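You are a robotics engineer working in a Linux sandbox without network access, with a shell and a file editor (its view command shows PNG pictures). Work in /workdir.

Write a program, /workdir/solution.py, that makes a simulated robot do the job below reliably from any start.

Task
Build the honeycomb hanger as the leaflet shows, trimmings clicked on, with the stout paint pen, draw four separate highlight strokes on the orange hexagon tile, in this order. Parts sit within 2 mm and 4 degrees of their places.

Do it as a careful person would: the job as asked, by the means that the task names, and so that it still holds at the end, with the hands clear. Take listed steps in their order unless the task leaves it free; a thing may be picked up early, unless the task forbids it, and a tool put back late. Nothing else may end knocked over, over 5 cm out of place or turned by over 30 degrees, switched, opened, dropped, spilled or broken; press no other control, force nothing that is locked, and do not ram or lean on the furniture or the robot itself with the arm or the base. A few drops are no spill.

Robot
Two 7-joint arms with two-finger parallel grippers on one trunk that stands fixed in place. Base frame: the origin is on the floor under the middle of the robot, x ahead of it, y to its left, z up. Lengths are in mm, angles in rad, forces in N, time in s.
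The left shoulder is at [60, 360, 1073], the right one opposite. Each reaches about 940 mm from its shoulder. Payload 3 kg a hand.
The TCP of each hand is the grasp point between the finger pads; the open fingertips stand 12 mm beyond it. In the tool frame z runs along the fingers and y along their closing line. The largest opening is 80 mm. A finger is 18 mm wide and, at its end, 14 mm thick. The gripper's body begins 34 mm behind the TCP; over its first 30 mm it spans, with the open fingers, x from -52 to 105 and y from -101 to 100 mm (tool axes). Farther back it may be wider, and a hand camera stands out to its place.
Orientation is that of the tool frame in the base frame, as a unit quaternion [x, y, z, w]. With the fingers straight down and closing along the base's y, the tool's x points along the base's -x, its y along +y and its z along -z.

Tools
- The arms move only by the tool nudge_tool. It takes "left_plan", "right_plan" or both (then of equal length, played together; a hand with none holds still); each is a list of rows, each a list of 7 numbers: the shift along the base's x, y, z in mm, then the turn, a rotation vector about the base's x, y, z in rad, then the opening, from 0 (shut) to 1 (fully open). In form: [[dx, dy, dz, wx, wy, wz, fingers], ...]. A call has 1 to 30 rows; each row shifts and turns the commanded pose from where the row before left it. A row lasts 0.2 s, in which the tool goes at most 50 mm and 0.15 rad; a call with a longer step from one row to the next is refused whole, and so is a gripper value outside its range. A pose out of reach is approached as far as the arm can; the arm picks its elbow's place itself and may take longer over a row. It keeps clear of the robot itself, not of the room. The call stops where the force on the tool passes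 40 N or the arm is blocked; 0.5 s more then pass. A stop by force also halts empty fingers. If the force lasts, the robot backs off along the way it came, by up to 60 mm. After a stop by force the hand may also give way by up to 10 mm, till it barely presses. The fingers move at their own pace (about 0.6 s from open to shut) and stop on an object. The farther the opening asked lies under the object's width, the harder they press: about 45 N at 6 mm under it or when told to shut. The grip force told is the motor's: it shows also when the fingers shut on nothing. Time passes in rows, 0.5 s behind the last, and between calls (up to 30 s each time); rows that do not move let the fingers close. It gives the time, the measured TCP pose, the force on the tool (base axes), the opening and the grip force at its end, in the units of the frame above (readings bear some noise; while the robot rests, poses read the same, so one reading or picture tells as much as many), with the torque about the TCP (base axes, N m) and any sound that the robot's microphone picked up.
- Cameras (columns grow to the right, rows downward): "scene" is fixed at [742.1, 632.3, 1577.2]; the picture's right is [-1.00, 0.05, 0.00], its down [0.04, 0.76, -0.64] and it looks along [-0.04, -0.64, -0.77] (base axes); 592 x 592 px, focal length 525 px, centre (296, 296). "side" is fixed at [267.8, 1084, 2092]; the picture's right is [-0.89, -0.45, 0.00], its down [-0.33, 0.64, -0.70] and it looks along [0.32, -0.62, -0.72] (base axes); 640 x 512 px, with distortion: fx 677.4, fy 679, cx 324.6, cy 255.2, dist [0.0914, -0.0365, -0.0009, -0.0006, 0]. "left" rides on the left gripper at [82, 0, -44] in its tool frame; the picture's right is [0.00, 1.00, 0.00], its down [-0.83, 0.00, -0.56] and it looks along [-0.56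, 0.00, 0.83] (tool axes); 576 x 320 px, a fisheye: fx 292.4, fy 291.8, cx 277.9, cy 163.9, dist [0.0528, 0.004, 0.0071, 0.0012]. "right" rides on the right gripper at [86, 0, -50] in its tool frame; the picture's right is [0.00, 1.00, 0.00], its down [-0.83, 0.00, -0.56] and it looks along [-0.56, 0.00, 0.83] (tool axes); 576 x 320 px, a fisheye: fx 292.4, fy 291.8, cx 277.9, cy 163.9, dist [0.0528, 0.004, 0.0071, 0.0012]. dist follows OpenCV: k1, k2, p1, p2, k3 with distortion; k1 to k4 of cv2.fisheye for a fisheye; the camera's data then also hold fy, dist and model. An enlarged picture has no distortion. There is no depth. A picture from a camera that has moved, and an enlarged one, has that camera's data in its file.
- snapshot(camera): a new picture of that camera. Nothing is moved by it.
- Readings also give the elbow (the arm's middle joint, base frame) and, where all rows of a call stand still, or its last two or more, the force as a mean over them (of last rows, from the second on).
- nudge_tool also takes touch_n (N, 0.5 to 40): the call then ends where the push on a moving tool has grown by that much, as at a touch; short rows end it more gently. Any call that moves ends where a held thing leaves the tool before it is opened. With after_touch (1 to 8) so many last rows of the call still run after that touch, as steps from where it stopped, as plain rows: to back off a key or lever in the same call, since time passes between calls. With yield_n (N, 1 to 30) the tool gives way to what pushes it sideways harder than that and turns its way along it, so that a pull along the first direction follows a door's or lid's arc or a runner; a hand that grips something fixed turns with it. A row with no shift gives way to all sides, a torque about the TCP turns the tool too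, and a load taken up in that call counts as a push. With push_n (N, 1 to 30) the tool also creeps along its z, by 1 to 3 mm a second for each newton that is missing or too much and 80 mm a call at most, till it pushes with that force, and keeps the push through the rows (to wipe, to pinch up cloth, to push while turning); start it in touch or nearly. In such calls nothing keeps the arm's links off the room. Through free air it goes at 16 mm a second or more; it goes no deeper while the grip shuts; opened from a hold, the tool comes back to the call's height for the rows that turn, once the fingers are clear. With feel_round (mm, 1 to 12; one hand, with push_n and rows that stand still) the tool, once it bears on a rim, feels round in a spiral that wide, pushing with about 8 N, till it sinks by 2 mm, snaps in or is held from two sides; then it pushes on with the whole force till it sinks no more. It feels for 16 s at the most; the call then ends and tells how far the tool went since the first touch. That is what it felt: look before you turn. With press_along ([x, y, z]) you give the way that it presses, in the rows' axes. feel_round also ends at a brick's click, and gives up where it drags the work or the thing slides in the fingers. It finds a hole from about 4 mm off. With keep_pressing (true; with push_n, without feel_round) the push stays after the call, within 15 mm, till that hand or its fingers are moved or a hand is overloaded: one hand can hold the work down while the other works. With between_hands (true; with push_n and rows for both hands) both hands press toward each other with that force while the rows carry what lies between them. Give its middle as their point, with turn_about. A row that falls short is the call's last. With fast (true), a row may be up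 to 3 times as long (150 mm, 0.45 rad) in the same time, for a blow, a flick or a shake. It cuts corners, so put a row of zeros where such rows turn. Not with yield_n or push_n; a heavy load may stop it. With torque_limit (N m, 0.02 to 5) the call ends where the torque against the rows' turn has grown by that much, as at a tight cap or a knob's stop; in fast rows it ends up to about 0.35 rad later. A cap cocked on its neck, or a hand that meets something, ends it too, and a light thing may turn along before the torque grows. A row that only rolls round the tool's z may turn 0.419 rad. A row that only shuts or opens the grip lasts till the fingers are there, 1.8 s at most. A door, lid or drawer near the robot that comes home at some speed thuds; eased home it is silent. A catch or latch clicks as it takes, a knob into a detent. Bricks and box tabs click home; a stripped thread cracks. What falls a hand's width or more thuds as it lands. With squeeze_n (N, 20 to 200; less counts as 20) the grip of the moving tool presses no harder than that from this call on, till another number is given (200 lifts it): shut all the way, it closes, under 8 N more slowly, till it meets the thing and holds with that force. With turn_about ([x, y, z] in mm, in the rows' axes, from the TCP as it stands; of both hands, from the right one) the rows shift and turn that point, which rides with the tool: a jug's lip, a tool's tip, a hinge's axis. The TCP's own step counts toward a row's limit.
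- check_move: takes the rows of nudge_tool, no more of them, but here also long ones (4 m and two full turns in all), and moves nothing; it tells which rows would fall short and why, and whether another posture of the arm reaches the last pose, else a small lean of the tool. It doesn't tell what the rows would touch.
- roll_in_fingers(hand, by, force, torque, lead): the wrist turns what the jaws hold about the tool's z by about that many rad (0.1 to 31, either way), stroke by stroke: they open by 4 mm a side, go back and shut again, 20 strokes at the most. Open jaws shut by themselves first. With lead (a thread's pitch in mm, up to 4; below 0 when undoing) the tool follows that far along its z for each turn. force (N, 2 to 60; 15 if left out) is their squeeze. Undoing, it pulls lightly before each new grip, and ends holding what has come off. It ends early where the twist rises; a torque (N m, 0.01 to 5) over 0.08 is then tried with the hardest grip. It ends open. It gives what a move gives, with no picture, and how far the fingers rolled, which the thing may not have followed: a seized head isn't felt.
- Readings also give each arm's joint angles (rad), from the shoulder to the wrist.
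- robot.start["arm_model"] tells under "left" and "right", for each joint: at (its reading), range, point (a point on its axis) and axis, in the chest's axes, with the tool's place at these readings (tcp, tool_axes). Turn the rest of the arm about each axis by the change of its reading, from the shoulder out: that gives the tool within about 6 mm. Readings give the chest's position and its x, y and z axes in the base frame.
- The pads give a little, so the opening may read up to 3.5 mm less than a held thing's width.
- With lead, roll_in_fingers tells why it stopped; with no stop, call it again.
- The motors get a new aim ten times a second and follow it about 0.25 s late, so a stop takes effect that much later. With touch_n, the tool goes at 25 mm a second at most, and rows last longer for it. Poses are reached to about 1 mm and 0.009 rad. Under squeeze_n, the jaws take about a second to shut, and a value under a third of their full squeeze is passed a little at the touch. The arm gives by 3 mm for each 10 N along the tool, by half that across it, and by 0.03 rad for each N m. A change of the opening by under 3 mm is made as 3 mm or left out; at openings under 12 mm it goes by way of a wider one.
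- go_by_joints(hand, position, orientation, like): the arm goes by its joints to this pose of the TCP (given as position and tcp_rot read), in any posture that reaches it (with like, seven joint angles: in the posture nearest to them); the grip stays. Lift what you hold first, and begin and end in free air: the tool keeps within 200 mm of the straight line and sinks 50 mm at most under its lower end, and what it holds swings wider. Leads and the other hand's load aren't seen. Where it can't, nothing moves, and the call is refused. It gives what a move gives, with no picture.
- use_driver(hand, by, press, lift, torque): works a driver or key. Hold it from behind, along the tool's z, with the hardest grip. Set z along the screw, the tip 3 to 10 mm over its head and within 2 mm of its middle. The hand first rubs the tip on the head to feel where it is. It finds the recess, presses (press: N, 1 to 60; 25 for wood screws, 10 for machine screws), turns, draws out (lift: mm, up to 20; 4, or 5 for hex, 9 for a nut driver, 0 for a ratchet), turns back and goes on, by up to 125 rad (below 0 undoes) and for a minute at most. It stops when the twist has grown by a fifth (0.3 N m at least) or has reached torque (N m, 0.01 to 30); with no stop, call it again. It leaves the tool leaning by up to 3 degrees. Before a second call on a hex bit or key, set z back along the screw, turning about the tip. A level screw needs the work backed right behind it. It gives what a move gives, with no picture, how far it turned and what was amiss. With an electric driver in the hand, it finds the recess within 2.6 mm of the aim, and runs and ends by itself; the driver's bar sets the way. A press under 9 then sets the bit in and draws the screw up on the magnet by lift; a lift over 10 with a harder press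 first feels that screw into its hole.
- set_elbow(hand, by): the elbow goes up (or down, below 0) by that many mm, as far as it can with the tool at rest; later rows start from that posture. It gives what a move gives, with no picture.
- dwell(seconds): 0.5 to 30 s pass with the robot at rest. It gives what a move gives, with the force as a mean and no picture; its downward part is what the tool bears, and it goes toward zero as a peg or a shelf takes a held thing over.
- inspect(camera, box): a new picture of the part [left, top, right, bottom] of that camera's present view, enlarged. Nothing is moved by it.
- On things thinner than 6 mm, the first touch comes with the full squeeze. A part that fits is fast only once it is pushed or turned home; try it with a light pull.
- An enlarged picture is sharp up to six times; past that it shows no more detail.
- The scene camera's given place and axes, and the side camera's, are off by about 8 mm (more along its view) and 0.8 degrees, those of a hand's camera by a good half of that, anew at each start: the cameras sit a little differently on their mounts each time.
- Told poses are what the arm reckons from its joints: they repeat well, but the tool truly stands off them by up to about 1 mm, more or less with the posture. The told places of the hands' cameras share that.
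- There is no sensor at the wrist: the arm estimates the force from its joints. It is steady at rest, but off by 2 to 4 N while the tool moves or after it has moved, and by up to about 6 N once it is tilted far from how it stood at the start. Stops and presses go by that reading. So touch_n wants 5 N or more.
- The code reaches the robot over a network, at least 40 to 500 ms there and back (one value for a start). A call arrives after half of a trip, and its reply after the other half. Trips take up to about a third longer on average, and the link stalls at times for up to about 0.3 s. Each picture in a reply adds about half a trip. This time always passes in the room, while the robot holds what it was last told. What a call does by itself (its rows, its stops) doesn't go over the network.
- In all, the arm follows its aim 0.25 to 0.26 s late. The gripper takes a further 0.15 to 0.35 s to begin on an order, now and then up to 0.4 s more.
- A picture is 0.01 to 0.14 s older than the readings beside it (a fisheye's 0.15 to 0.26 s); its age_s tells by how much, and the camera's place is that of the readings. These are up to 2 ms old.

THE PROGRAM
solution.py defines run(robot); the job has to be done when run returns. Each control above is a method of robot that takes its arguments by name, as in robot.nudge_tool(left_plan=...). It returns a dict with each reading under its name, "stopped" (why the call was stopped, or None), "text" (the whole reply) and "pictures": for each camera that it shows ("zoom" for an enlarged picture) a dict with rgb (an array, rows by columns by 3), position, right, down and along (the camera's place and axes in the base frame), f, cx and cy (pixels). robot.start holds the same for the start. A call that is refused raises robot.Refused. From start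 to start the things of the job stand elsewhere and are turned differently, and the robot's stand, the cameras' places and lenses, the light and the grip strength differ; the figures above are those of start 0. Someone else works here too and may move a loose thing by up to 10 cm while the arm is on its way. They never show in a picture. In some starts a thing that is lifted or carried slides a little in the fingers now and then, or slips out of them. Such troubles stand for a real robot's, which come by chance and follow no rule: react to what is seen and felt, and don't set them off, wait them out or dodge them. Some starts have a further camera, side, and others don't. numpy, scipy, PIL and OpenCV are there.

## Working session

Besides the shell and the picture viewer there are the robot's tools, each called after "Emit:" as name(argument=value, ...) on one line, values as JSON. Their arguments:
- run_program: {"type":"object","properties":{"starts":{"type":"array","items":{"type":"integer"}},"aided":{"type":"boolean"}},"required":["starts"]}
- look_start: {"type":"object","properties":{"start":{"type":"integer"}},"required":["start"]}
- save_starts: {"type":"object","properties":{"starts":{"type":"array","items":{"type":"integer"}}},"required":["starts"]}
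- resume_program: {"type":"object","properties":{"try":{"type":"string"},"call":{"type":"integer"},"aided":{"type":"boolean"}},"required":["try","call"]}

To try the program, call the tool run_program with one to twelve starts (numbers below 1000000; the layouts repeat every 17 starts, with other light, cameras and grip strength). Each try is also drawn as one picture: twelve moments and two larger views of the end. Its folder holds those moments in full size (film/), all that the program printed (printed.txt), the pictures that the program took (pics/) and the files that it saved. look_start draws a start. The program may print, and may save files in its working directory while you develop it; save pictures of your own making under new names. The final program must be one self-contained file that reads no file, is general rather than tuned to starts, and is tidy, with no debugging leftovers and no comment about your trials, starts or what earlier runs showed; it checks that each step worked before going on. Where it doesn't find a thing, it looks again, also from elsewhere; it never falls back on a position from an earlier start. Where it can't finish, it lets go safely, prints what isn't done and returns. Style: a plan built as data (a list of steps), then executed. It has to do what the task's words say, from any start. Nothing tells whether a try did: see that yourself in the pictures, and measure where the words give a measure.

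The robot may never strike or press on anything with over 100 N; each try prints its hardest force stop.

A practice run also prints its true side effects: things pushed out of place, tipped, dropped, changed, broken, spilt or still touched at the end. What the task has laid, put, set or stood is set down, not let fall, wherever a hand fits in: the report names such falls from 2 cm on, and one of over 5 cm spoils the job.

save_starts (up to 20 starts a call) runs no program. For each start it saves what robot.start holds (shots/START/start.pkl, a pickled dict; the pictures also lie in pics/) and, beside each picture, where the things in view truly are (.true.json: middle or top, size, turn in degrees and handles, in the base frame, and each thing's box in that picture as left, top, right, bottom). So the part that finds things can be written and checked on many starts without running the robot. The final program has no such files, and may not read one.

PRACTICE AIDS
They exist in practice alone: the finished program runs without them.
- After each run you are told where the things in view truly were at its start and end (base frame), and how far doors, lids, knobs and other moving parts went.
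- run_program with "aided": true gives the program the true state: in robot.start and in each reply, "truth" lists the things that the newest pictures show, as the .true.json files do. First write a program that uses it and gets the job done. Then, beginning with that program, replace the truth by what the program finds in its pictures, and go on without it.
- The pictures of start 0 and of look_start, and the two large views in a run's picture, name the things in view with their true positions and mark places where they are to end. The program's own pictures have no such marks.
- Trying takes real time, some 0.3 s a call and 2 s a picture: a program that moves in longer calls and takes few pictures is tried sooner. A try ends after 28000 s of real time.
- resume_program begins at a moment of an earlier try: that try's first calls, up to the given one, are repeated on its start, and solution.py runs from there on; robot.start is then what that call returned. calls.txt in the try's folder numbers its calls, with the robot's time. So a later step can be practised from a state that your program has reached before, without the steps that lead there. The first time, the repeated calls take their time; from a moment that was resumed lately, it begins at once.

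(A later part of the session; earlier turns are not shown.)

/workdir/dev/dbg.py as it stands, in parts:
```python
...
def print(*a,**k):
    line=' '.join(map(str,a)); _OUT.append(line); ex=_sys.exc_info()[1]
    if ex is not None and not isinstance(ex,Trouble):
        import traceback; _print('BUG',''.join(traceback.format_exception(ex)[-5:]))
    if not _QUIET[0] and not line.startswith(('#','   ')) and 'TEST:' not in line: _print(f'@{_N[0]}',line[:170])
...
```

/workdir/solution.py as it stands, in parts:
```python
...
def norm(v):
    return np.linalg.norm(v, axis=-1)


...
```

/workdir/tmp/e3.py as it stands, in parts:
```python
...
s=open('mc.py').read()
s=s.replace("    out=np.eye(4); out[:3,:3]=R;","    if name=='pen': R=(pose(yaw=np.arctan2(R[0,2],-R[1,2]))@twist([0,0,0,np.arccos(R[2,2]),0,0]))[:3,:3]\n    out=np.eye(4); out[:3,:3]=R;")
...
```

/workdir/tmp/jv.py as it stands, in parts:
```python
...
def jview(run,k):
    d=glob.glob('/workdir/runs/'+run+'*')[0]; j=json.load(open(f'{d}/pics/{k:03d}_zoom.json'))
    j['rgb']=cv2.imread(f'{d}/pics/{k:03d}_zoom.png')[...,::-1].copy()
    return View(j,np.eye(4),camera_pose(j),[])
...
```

Emit:
run_program(starts=[2060,2061,2062,2063,2064,2065,2066,2067,2068,2069,2070,2071])

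```text
start 2060: the program ran to its end; ended at 489 s after 279 calls; force stops 0; side effects: none; picture: runs/066_start2060/film.png
truly, at the start (base frame, mm): honeycomb frame middle [822.0, -57.0, 753.0], turned -84.0 degrees; teal hexagon tile middle [762.0, -262.0, 747.0], turned 76.0 degrees; orange hexagon tile middle [682.0, 139.0, 747.0], turned -151.0 degrees; white hexagon tile middle [892.0, 159.0, 747.0], turned 109.0 degrees; red bead middle [630.0, -45.0, 747.0], turned 42.0 degrees; small sunflower middle [658.0, -259.0, 747.0], turned 66.0 degrees; gingham bow middle [849.0, -271.0, 748.0], turned 86.0 degrees; resin bee middle [644.0, -138.0, 747.0], turned 62.0 degrees; stout paint pen middle [822.0, -380.0, 811.0], turned -103.0 degrees; pen stand middle [821.0, -380.0, 763.0], turned -103.0 degrees
truly, at the end (base frame, mm): honeycomb frame middle [746.0, -83.0, 753.0], turned -96.0 degrees; teal hexagon tile middle [733.0, -22.0, 753.0], turned 84.0 degrees; orange hexagon tile middle [693.0, -79.0, 753.0], turned -96.0 degrees; white hexagon tile middle [721.0, -140.0, 753.0], turned 84.0 degrees; red bead middle [715.0, -80.0, 767.0], turned 47.0 degrees; small sunflower middle [721.0, -140.0, 768.0], turned 84.0 degrees; gingham bow middle [759.0, -84.0, 768.0], turned -96.0 degrees; resin bee middle [733.0, -23.0, 768.0], turned -96.0 degrees; stout paint pen middle [823.0, -379.0, 812.0], turned -103.0 degrees
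done

start 2061: the program ran to its end; ended at 590 s after 299 calls; force stops 0; side effects: none; picture: runs/066_start2061/film.png
truly, at the start (base frame, mm): honeycomb frame middle [781.0, 107.0, 753.0], turned -2.0 degrees; teal hexagon tile middle [713.0, -60.0, 747.0], turned 51.0 degrees; orange hexagon tile middle [911.0, 321.0, 747.0], turned -70.0 degrees; white hexagon tile middle [725.0, 315.0, 747.0], turned -73.0 degrees; red bead middle [772.0, 498.0, 747.0], turned 178.0 degrees; small sunflower middle [862.0, -81.0, 747.0], turned -36.0 degrees; gingham bow middle [618.0, -61.0, 748.0], turned 0.0 degrees; resin bee middle [805.0, 359.0, 747.0], turned -53.0 degrees; stout paint pen middle [697.0, -262.0, 811.0], turned -109.0 degrees; pen stand middle [696.0, -262.0, 763.0], turned -109.0 degrees
truly, at the end (base frame, mm): honeycomb frame middle [657.0, 75.0, 753.0], turned -14.0 degrees; teal hexagon tile middle [596.0, 72.0, 753.0], turned 46.0 degrees; orange hexagon tile middle [645.0, 24.0, 753.0], turned -14.0 degrees; white hexagon tile middle [709.0, 42.0, 753.0], turned -74.0 degrees; red bead middle [649.0, 45.0, 767.0], turned 124.0 degrees; small sunflower middle [710.0, 42.0, 768.0], turned -13.0 degrees; gingham bow middle [660.0, 88.0, 768.0], turned -14.0 degrees; resin bee middle [595.0, 71.0, 768.0], turned -14.0 degrees; stout paint pen middle [697.0, -261.0, 812.0], turned -104.0 degrees; pen stand middle [696.0, -262.0, 763.0], turned -109.0 degrees
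truly, parts that move: top drawer tower drawer slides from 0 (shut) to 304 (open) mm: 0 at the start, 0 to 0 on the way, 0 at the end
done

start 2062: the program ran to its end; ended at 518 s after 310 calls; force stops 0; side effects: none; picture: runs/066_start2062/film.png
truly, at the start (base frame, mm): honeycomb frame middle [821.0, -96.0, 753.0], turned -94.0 degrees; teal hexagon tile middle [703.0, -341.0, 747.0], turned -89.0 degrees; orange hexagon tile middle [774.0, 299.0, 747.0], turned 7.0 degrees; white hexagon tile middle [789.0, 80.0, 747.0], turned -27.0 degrees; red bead middle [858.0, 155.0, 747.0], turned -45.0 degrees; small sunflower middle [642.0, -170.0, 747.0], turned -40.0 degrees; gingham bow middle [650.0, -83.0, 748.0], turned 139.0 degrees; resin bee middle [631.0, 44.0, 747.0], turned -144.0 degrees; stout paint pen middle [866.0, -356.0, 811.0], turned -128.0 degrees; pen stand middle [865.0, -356.0, 763.0], turned -128.0 degrees
truly, at the end (base frame, mm): honeycomb frame middle [717.0, -21.0, 753.0], turned -93.0 degrees; teal hexagon tile middle [701.0, 39.0, 753.0], turned -93.0 degrees; orange hexagon tile middle [664.0, -19.0, 753.0], turned -93.0 degrees; white hexagon tile middle [696.0, -79.0, 753.0], turned -33.0 degrees; red bead middle [686.0, -19.0, 767.0], turned -58.0 degrees; small sunflower middle [695.0, -79.0, 768.0], turned -57.0 degrees; gingham bow middle [731.0, -22.0, 768.0], turned -93.0 degrees; resin bee middle [701.0, 39.0, 768.0], turned -93.0 degrees; stout paint pen middle [867.0, -356.0, 812.0], turned -134.0 degrees
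done

start 2063: the program ran to its end; ended at 523 s after 321 calls; force stops 0; side effects: none; picture: runs/066_start2063/film.png
truly, at the start (base frame, mm): honeycomb frame middle [828.0, 84.0, 753.0], turned -83.0 degrees; teal hexagon tile middle [674.0, 3.0, 747.0], turned -180.0 degrees; orange hexagon tile middle [852.0, 272.0, 747.0], turned -73.0 degrees; white hexagon tile middle [635.0, 110.0, 747.0], turned -138.0 degrees; red bead middle [762.0, 275.0, 747.0], turned 2.0 degrees; small sunflower middle [757.0, -235.0, 747.0], turned 142.0 degrees; gingham bow middle [686.0, -96.0, 748.0], turned 62.0 degrees; resin bee middle [924.0, 377.0, 747.0], turned -63.0 degrees; stout paint pen middle [787.0, -325.0, 811.0], turned -127.0 degrees; pen stand middle [786.0, -326.0, 763.0], turned -127.0 degrees
truly, at the end (base frame, mm): honeycomb frame middle [686.0, 161.0, 753.0], turned -83.0 degrees; teal hexagon tile middle [660.0, 218.0, 753.0], turned 157.0 degrees; orange hexagon tile middle [634.0, 154.0, 753.0], turned -83.0 degrees; white hexagon tile middle [674.0, 101.0, 753.0], turned -83.0 degrees; red bead middle [655.0, 158.0, 767.0], turned 1.0 degrees; small sunflower middle [674.0, 100.0, 768.0], turned 169.0 degrees; gingham bow middle [700.0, 163.0, 768.0], turned -82.0 degrees; resin bee middle [660.0, 218.0, 768.0], turned -84.0 degrees; stout paint pen middle [788.0, -326.0, 812.0], turned -122.0 degrees; pen stand middle [786.0, -326.0, 763.0], turned -127.0 degrees
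truly, parts that move: top drawer tower drawer slides from 0 (shut) to 304 (open) mm: 0 at the start, 0 to 0 on the way, 0 at the end
done

start 2064: the program ran to its end; ended at 443 s after 272 calls; force stops 0; side effects: none; picture: runs/066_start2064/film.png
truly, at the start (base frame, mm): honeycomb frame middle [825.0, 7.0, 753.0], turned 106.0 degrees; teal hexagon tile middle [710.0, -186.0, 747.0], turned -179.0 degrees; orange hexagon tile middle [678.0, 357.0, 747.0], turned 9.0 degrees; white hexagon tile middle [590.0, 174.0, 747.0], turned -35.0 degrees; red bead middle [628.0, 71.0, 747.0], turned 104.0 degrees; small sunflower middle [596.0, -50.0, 747.0], turned -125.0 degrees; gingham bow middle [681.0, -273.0, 748.0], turned 115.0 degrees; resin bee middle [712.0, 222.0, 747.0], turned -131.0 degrees; stout paint pen middle [832.0, -304.0, 811.0], turned -66.0 degrees; pen stand middle [831.0, -305.0, 763.0], turned -66.0 degrees
truly, at the end (base frame, mm): honeycomb frame middle [695.0, 33.0, 753.0], turned 105.0 degrees; teal hexagon tile middle [729.0, -19.0, 753.0], turned 166.0 degrees; orange hexagon tile middle [745.0, 47.0, 753.0], turned 105.0 degrees; white hexagon tile middle [697.0, 94.0, 753.0], turned -15.0 degrees; red bead middle [724.0, 41.0, 767.0], turned 109.0 degrees; small sunflower middle [697.0, 94.0, 768.0], turned -110.0 degrees; gingham bow middle [681.0, 29.0, 768.0], turned 106.0 degrees; resin bee middle [728.0, -19.0, 768.0], turned 105.0 degrees; stout paint pen middle [833.0, -304.0, 812.0], turned -82.0 degrees
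done

start 2065: the program ran to its end; ended at 433 s after 284 calls; force stops 0; side effects: none; picture: runs/066_start2065/film.png
truly, at the start (base frame, mm): honeycomb frame middle [837.0, -68.0, 753.0], turned -85.0 degrees; teal hexagon tile middle [665.0, -336.0, 747.0], turned -167.0 degrees; orange hexagon tile middle [752.0, 301.0, 747.0], turned -167.0 degrees; white hexagon tile middle [757.0, 184.0, 747.0], turned 153.0 degrees; red bead middle [585.0, 132.0, 747.0], turned 169.0 degrees; small sunflower middle [612.0, -90.0, 747.0], turned 113.0 degrees; gingham bow middle [774.0, -496.0, 748.0], turned -57.0 degrees; resin bee middle [658.0, 19.0, 747.0], turned -129.0 degrees; stout paint pen middle [772.0, -358.0, 811.0], turned -102.0 degrees; pen stand middle [771.0, -359.0, 763.0], turned -102.0 degrees
truly, at the end (base frame, mm): honeycomb frame middle [700.0, -19.0, 753.0], turned -87.0 degrees; teal hexagon tile middle [678.0, 39.0, 753.0], turned -147.0 degrees; orange hexagon tile middle [647.0, -22.0, 753.0], turned -86.0 degrees; white hexagon tile middle [685.0, -79.0, 753.0], turned 153.0 degrees; red bead middle [669.0, -21.0, 767.0], turned 162.0 degrees; small sunflower middle [684.0, -79.0, 768.0], turned 129.0 degrees; gingham bow middle [713.0, -18.0, 768.0], turned -87.0 degrees; resin bee middle [677.0, 39.0, 768.0], turned -86.0 degrees; stout paint pen middle [773.0, -358.0, 812.0], turned -101.0 degrees; pen stand middle [771.0, -359.0, 763.0], turned -102.0 degrees
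done

start 2066: the program ran to its end; ended at 503 s after 315 calls; force stops 0; side effects: none; picture: runs/066_start2066/film.png
truly, at the start (base frame, mm): honeycomb frame middle [734.0, 28.0, 753.0], turned -59.0 degrees; teal hexagon tile middle [851.0, -399.0, 747.0], turned -86.0 degrees; orange hexagon tile middle [608.0, 238.0, 747.0], turned -172.0 degrees; white hexagon tile middle [758.0, 362.0, 747.0], turned 123.0 degrees; red bead middle [740.0, 205.0, 747.0], turned 23.0 degrees; small sunflower middle [617.0, -218.0, 747.0], turned 85.0 degrees; gingham bow middle [922.0, -239.0, 748.0], turned 45.0 degrees; resin bee middle [641.0, 336.0, 747.0], turned -179.0 degrees; stout paint pen middle [748.0, -247.0, 811.0], turned -97.0 degrees
truly, at the end (base frame, mm): honeycomb frame middle [684.0, 30.0, 753.0], turned -58.0 degrees; teal hexagon tile middle [637.0, 70.0, 753.0], turned -58.0 degrees; orange hexagon tile middle [639.0, 2.0, 753.0], turned -58.0 degrees; white hexagon tile middle [698.0, -30.0, 753.0], turned 122.0 degrees; red bead middle [658.0, 14.0, 767.0], turned 24.0 degrees; small sunflower middle [699.0, -30.0, 768.0], turned 85.0 degrees; gingham bow middle [695.0, 37.0, 768.0], turned -58.0 degrees; resin bee middle [637.0, 70.0, 768.0], turned -58.0 degrees; stout paint pen middle [749.0, -244.0, 812.0], turned -89.0 degrees; pen stand middle [747.0, -244.0, 763.0], turned -105.0 degrees
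done

start 2067: the program ran to its end; ended at 482 s after 298 calls; force stops 0; side effects: none; picture: runs/066_start2067/film.png
truly, at the start (base frame, mm): honeycomb frame middle [714.0, -54.0, 753.0], turned 123.0 degrees; teal hexagon tile middle [652.0, -351.0, 747.0], turned -162.0 degrees; orange hexagon tile middle [816.0, 358.0, 747.0], turned -153.0 degrees; white hexagon tile middle [793.0, 202.0, 747.0], turned -105.0 degrees; red bead middle [690.0, 214.0, 747.0], turned 160.0 degrees; small sunflower middle [792.0, -305.0, 747.0], turned 104.0 degrees; gingham bow middle [897.0, -87.0, 748.0], turned -17.0 degrees; resin bee middle [677.0, 165.0, 747.0], turned 169.0 degrees; stout paint pen middle [792.0, -377.0, 811.0], turned -94.0 degrees; pen stand middle [791.0, -378.0, 763.0], turned -94.0 degrees
truly, at the end (base frame, mm): honeycomb frame middle [653.0, -13.0, 753.0], turned 124.0 degrees; teal hexagon tile middle [701.0, -51.0, 753.0], turned -176.0 degrees; orange hexagon tile middle [697.0, 17.0, 753.0], turned 124.0 degrees; white hexagon tile middle [636.0, 47.0, 753.0], turned -116.0 degrees; red bead middle [679.0, 5.0, 767.0], turned 163.0 degrees; small sunflower middle [636.0, 47.0, 768.0], turned 124.0 degrees; gingham bow middle [642.0, -20.0, 768.0], turned 124.0 degrees; resin bee middle [701.0, -51.0, 768.0], turned 124.0 degrees; stout paint pen middle [792.0, -377.0, 812.0], turned -99.0 degrees; pen stand middle [791.0, -378.0, 763.0], turned -95.0 degrees
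truly, parts that move: top drawer tower drawer slides from 0 (shut) to 304 (open) mm: 0 at the start, 0 to 0 on the way, 0 at the end
done

start 2068: the program ran to its end; ended at 574 s after 303 calls; force stops 0; side effects: none; picture: runs/066_start2068/film.png
truly, at the start (base frame, mm): honeycomb frame middle [826.0, 153.0, 753.0], turned -2.0 degrees; teal hexagon tile middle [644.0, -283.0, 747.0], turned 54.0 degrees; orange hexagon tile middle [703.0, 447.0, 747.0], turned -77.0 degrees; white hexagon tile middle [634.0, 100.0, 747.0], turned 72.0 degrees; red bead middle [665.0, 204.0, 747.0], turned -88.0 degrees; small sunflower middle [747.0, 18.0, 747.0], turned 17.0 degrees; gingham bow middle [867.0, -160.0, 748.0], turned 80.0 degrees; resin bee middle [803.0, 300.0, 747.0], turned 95.0 degrees; stout paint pen middle [860.0, -332.0, 811.0], turned -68.0 degrees; pen stand middle [859.0, -333.0, 763.0], turned -68.0 degrees
truly, at the end (base frame, mm): honeycomb frame middle [682.0, -26.0, 753.0], turned -1.0 degrees; teal hexagon tile middle [623.0, -43.0, 753.0], turned 59.0 degrees; orange hexagon tile middle [682.0, -78.0, 753.0], turned -1.0 degrees; white hexagon tile middle [741.0, -46.0, 753.0], turned 59.0 degrees; red bead middle [682.0, -56.0, 767.0], turned -91.0 degrees; small sunflower middle [741.0, -46.0, 768.0], turned -1.0 degrees; gingham bow middle [683.0, -12.0, 768.0], turned -1.0 degrees; resin bee middle [623.0, -43.0, 768.0], turned -1.0 degrees; stout paint pen middle [859.0, -331.0, 812.0], turned -73.0 degrees
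done

start 2069: the program ran to its end; ended at 498 s after 270 calls; force stops 0; side effects: none; picture: runs/066_start2069/film.png
truly, at the start (base frame, mm): honeycomb frame middle [812.0, -81.0, 753.0], turned 14.0 degrees; teal hexagon tile middle [768.0, -273.0, 747.0], turned -172.0 degrees; orange hexagon tile middle [823.0, 305.0, 747.0], turned 94.0 degrees; white hexagon tile middle [805.0, 198.0, 747.0], turned -50.0 degrees; red bead middle [587.0, -93.0, 747.0], turned 28.0 degrees; small sunflower middle [607.0, -159.0, 747.0], turned 164.0 degrees; gingham bow middle [659.0, 148.0, 748.0], turned -93.0 degrees; resin bee middle [610.0, 237.0, 747.0], turned -117.0 degrees; stout paint pen middle [828.0, -373.0, 811.0], turned -55.0 degrees; pen stand middle [827.0, -374.0, 763.0], turned -55.0 degrees
truly, at the end (base frame, mm): honeycomb frame middle [663.0, -1.0, 753.0], turned 14.0 degrees; teal hexagon tile middle [610.0, -34.0, 753.0], turned 134.0 degrees; orange hexagon tile middle [676.0, -52.0, 753.0], turned 14.0 degrees; white hexagon tile middle [725.0, -5.0, 753.0], turned -46.0 degrees; red bead middle [671.0, -31.0, 767.0], turned 22.0 degrees; small sunflower middle [725.0, -5.0, 768.0], turned 158.0 degrees; gingham bow middle [660.0, 12.0, 768.0], turned 14.0 degrees; resin bee middle [610.0, -33.0, 768.0], turned 13.0 degrees; stout paint pen middle [828.0, -373.0, 812.0], turned -71.0 degrees
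done

start 2070: the program ran to its end; ended at 686 s after 364 calls; force stops 0; side effects: none; picture: runs/066_start2070/film.png
truly, at the start (base frame, mm): honeycomb frame middle [742.0, 99.0, 753.0], turned -157.0 degrees; teal hexagon tile middle [884.0, -133.0, 747.0], turned 80.0 degrees; orange hexagon tile middle [772.0, 361.0, 747.0], turned 2.0 degrees; white hexagon tile middle [661.0, 413.0, 747.0], turned -1.0 degrees; red bead middle [665.0, 279.0, 747.0], turned 123.0 degrees; small sunflower middle [673.0, -347.0, 747.0], turned 15.0 degrees; gingham bow middle [733.0, -123.0, 748.0], turned 79.0 degrees; resin bee middle [804.0, 261.0, 747.0], turned -51.0 degrees; stout paint pen middle [764.0, -249.0, 811.0], turned -80.0 degrees; pen stand middle [763.0, -250.0, 763.0], turned -80.0 degrees
truly, at the end (base frame, mm): honeycomb frame middle [659.0, 2.0, 753.0], turned -157.0 degrees; teal hexagon tile middle [706.0, 43.0, 753.0], turned 82.0 degrees; orange hexagon tile middle [638.0, 50.0, 753.0], turned -156.0 degrees; white hexagon tile middle [598.0, -4.0, 753.0], turned -37.0 degrees; red bead middle [647.0, 30.0, 767.0], turned 125.0 degrees; small sunflower middle [598.0, -4.0, 768.0], turned 22.0 degrees; gingham bow middle [665.0, -10.0, 768.0], turned -156.0 degrees; resin bee middle [706.0, 43.0, 768.0], turned -156.0 degrees; stout paint pen middle [764.0, -250.0, 811.0], turned -170.0 degrees
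lay the orange tile into the frame: the left hand lost its hold
the orange tile fell
draw stroke 1: the right hand lost its hold
the pen fell
done

start 2071: the program ran to its end; ended at 529 s after 297 calls; force stops 0; side effects: none; picture: runs/066_start2071/film.png
truly, at the start (base frame, mm): honeycomb frame middle [858.0, 135.0, 753.0], turned 76.0 degrees; teal hexagon tile middle [822.0, -199.0, 747.0], turned 54.0 degrees; orange hexagon tile middle [751.0, 345.0, 747.0], turned 78.0 degrees; white hexagon tile middle [637.0, 324.0, 747.0], turned 19.0 degrees; red bead middle [646.0, 60.0, 747.0], turned 78.0 degrees; small sunflower middle [731.0, -23.0, 747.0], turned 178.0 degrees; gingham bow middle [675.0, -238.0, 748.0], turned 54.0 degrees; resin bee middle [666.0, 236.0, 747.0], turned 111.0 degrees; stout paint pen middle [681.0, -350.0, 811.0], turned -114.0 degrees; pen stand middle [679.0, -351.0, 763.0], turned -114.0 degrees
truly, at the end (base frame, mm): honeycomb frame middle [679.0, 104.0, 753.0], turned 77.0 degrees; teal hexagon tile middle [684.0, 42.0, 753.0], turned 77.0 degrees; orange hexagon tile middle [730.0, 92.0, 753.0], turned 77.0 degrees; white hexagon tile middle [711.0, 157.0, 753.0], turned 17.0 degrees; red bead middle [709.0, 97.0, 767.0], turned 75.0 degrees; small sunflower middle [710.0, 157.0, 768.0], turned -175.0 degrees; gingham bow middle [665.0, 107.0, 768.0], turned 77.0 degrees; resin bee middle [684.0, 42.0, 768.0], turned 76.0 degrees; stout paint pen middle [681.0, -350.0, 812.0], turned -114.0 degrees; pen stand middle [679.0, -351.0, 763.0], turned -114.0 degrees
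done
```

```bash
cd /workdir && cp solution.py solution_clean_066.py && mkdir -p dev_backup_066 && cp dev/p*.py dev_backup_066/ && cat > tmp/verify.py <<'EOF'
"""verify.py < rows: start, then x y z yaw of frame teal orange white bead sunflower bow bee pen."""
import sys, numpy as np
seat={'teal':(-58.9,0,753,60),'orange':(0,-34,753,360),'white':(58.9,0,753,60),'bead':(0,-12,767,0),'sunflower':(58.9,0,768,36),'bow':(0,44,768,360),'bee':(-58.9,0,768,360)}
rows=[np.array(l.split(),float) for l in sys.stdin if l.strip()]
for r in rows:
    F=r[1:5]; P=dict(zip(list(seat)+['pen'],r[5:].reshape(-1,4)))
    # the frame's turn and origin, fitted to its rounded middle and turn
    a=np.radians(F[3]); R=np.array([[np.cos(a),-np.sin(a)],[np.sin(a),np.cos(a)]]); o=F[:2]-R@[0,18.3+12]*0-R@[0,30.3]*0
    o=F[:2]-R@[0,18.5]
    d={k:np.linalg.norm(R.T@(P[k][:2]-o)-(np.array(s[:2])+([0,-11.5] if k=='bow' else 0))) for k,s in seat.items()}
    y={k:abs((P[k][3]-F[3]+s[3]/2)%s[3]-s[3]/2) for k,s in seat.items() if s[3]}
    z=max(abs(P[k][2]-s[2]) for k,s in seat.items())
    print(int(r[0]),'worst xy %.1f (%s)'%(max(d.values()),max(d,key=d.get)),'worst turn %.0f (%s)'%(max(y.values()),max(y,key=y.get)),'z %.0f'%z,'pen z',P['pen'][2])
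EOF
python3 tmp/verify.py <<'EOF'
2060 746 -83 753 -96 733 -22 753 84 693 -79 753 -96 721 -140 753 84 715 -80 767 47 721 -140 768 84 759 -84 768 -96 733 -23 768 -96 823 -379 812 -103
2061 657 75 753 -14 596 72 753 46 645 24 753 -14 709 42 753 -74 649 45 767 124 710 42 768 -13 660 88 768 -14 595 71 768 -14 697 -261 812 -104
2062 717 -21 753 -93 701 39 753 -93 664 -19 753 -93 696 -79 753 -33 686 -19 767 -58 695 -79 768 -57 731 -22 768 -93 701 39 768 -93 867 -356 812 -134
2063 686 161 753 -83 660 218 753 157 634 154 753 -83 674 101 753 -83 655 158 767 1 674 100 768 169 700 163 768 -82 660 218 768 -84 788 -326 812 -122
2064 695 33 753 105 729 -19 753 166 745 47 753 105 697 94 753 -15 724 41 767 109 697 94 768 -110 681 29 768 106 728 -19 768 105 833 -304 812 -82
2065 700 -19 753 -87 678 39 753 -147 647 -22 753 -86 685 -79 753 153 669 -21 767 162 684 -79 768 129 713 -18 768 -87 677 39 768 -86 773 -358 812 -101
2066 684 30 753 -58 637 70 753 -58 639 2 753 -58 698 -30 753 122 658 14 767 24 699 -30 768 85 695 37 768 -58 637 70 768 -58 749 -244 812 -89
2067 653 -13 753 124 701 -51 753 -176 697 17 753 124 636 47 753 -116 679 5 767 163 636 47 768 124 642 -20 768 124 701 -51 768 124 792 -377 812 -99
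2068 682 -26 753 -1 623 -43 753 59 682 -78 753 -1 741 -46 753 59 682 -56 767 -91 741 -46 768 -1 683 -12 768 -1 623 -43 768 -1 859 -331 812 -73
2069 663 -1 753 14 610 -34 753 134 676 -52 753 14 725 -5 753 -46 671 -31 767 22 725 -5 768 158 660 12 768 14 610 -33 768 13 828 -373 812 -71
2070 659 2 753 -157 706 43 753 82 638 50 753 -156 598 -4 753 -37 647 30 767 125 598 -4 768 22 665 -10 768 -156 706 43 768 -156 764 -250 811 -170
2071 679 104 753 77 684 42 753 77 730 92 753 77 711 157 753 17 709 97 767 75 710 157 768 -175 665 107 768 77 684 42 768 76 681 -350 812 -114
EOF
cat tmp/zooms.py; for d in runs/066_*; do echo $d $(ls $d/pics | grep png | tail -6 | tr '\n' ' '); done; tail -30 runs/066_start2060/calls.txt
```

```text
2060 worst xy 1.7 (orange) worst turn 0 (teal) z 0 pen z 812.0
2061 worst xy 1.0 (white) worst turn 1 (sunflower) z 0 pen z 812.0
2062 worst xy 0.9 (orange) worst turn 0 (teal) z 0 pen z 812.0
2063 worst xy 1.1 (white) worst turn 1 (bow) z 0 pen z 812.0
2064 worst xy 0.9 (white) worst turn 1 (teal) z 0 pen z 812.0
2065 worst xy 1.5 (bee) worst turn 1 (orange) z 0 pen z 812.0
2066 worst xy 1.5 (white) worst turn 1 (sunflower) z 0 pen z 812.0
2067 worst xy 1.2 (bead) worst turn 0 (teal) z 0 pen z 812.0
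2068 worst xy 1.0 (orange) worst turn 0 (teal) z 0 pen z 812.0
2069 worst xy 0.9 (teal) worst turn 1 (bee) z 0 pen z 812.0
2070 worst xy 1.0 (bow) worst turn 1 (teal) z 0 pen z 811.0
2071 worst xy 0.8 (white) worst turn 1 (bee) z 0 pen z 812.0
import cv2,sys,numpy as np,glob
d=glob.glob('/workdir/runs/'+sys.argv[1]+'*')[0]; ims=[]
for k in sys.argv[2].split(','):
    im=cv2.imread(f'{d}/pics/{int(k):03d}_zoom.png'); im=cv2.resize(im,(400,400),interpolation=cv2.INTER_AREA); cv2.putText(im,k,(4,18),0,.6,(255,0,0),2); ims.append(im)
n=int(sys.argv[3]) if len(sys.argv)>3 else 4
ims+=[0*ims[0]]*(-len(ims)%n)
cv2.imwrite('/workdir/tmp/a.png',np.vstack([np.hstack(ims[i:i+n]) for i in range(0,len(ims),n)]))
runs/066_start2060 307_zoom.png 308_zoom.png 309_zoom.png 311_zoom.png 312_zoom.png 320_zoom.png
runs/066_start2061 331_zoom.png 332_zoom.png 333_zoom.png 335_zoom.png 336_zoom.png 343_zoom.png
runs/066_start2062 338_zoom.png 339_zoom.png 340_zoom.png 343_zoom.png 344_zoom.png 351_zoom.png
runs/066_start2063 350_zoom.png 351_zoom.png 352_zoom.png 354_zoom.png 355_zoom.png 362_zoom.png
runs/066_start2064 298_zoom.png 299_zoom.png 300_zoom.png 302_zoom.png 303_zoom.png 311_zoom.png
runs/066_start2065 309_zoom.png 310_zoom.png 311_zoom.png 313_zoom.png 314_zoom.png 322_zoom.png
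runs/066_start2066 335_zoom.png 336_zoom.png 344_zoom.png 346_zoom.png 349_zoom.png 356_zoom.png
runs/066_start2067 325_zoom.png 326_zoom.png 327_zoom.png 330_zoom.png 331_zoom.png 338_zoom.png
runs/066_start2068 334_zoom.png 335_zoom.png 336_zoom.png 338_zoom.png 339_zoom.png 347_zoom.png
runs/066_start2069 300_zoom.png 301_zoom.png 302_zoom.png 304_zoom.png 305_zoom.png 313_zoom.png
runs/066_start2070 397_zoom.png 398_zoom.png 399_zoom.png 401_zoom.png 402_zoom.png 409_zoom.png
runs/066_start2071 326_zoom.png 327_zoom.png 328_zoom.png 330_zoom.png 331_zoom.png 338_zoom.png
250 431.5 s nudge_tool
251 433.0 s nudge_tool
252 434.4 s nudge_tool
253 436.7 s nudge_tool
254 443.0 s nudge_tool
255 444.7 s nudge_tool
256 444.9 s inspect
257 445.3 s inspect
258 445.8 s inspect
259 447.8 s nudge_tool
260 449.1 s nudge_tool
261 450.4 s nudge_tool
262 451.9 s nudge_tool
263 454.4 s nudge_tool
264 460.7 s nudge_tool
265 462.6 s nudge_tool
266 462.8 s inspect
267 463.2 s inspect
268 463.6 s inspect
269 469.5 s nudge_tool
270 469.7 s inspect
271 470.0 s inspect
272 472.7 s nudge_tool
273 474.2 s nudge_tool
274 475.7 s nudge_tool
275 481.1 s nudge_tool
276 483.1 s nudge_tool
277 485.0 s nudge_tool
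278 485.2 s inspect
279 488.7 s nudge_tool
```

```bash
cd /workdir && cat > tmp/last.py <<'EOF'
"""last.py PREFIX: the last view of the tile in each clean run (last of the final three zooms in a row)."""
import cv2,sys,numpy as np,glob,os
ims=[]
for d in sorted(glob.glob('/workdir/runs/'+sys.argv[1]+'*')):
    ks=sorted(int(os.path.basename(f).split('_')[0]) for f in glob.glob(d+'/pics/*_zoom.png'))
    k=[k for k in ks if k-1 in ks and k-2 in ks][-1]
    im=cv2.resize(cv2.imread(f'{d}/pics/{k:03d}_zoom.png'),(330,330),interpolation=cv2.INTER_AREA)
    cv2.putText(im,d[-4:],(4,18),0,.6,(255,0,0),2); ims.append(im)
ims+=[0*ims[0]]*(-len(ims)%4)
cv2.imwrite('/workdir/tmp/a.png',np.vstack([np.hstack(ims[i:i+4]) for i in range(0,len(ims),4)]))
EOF
python3 tmp/last.py 066
```

```text
(no output)
```

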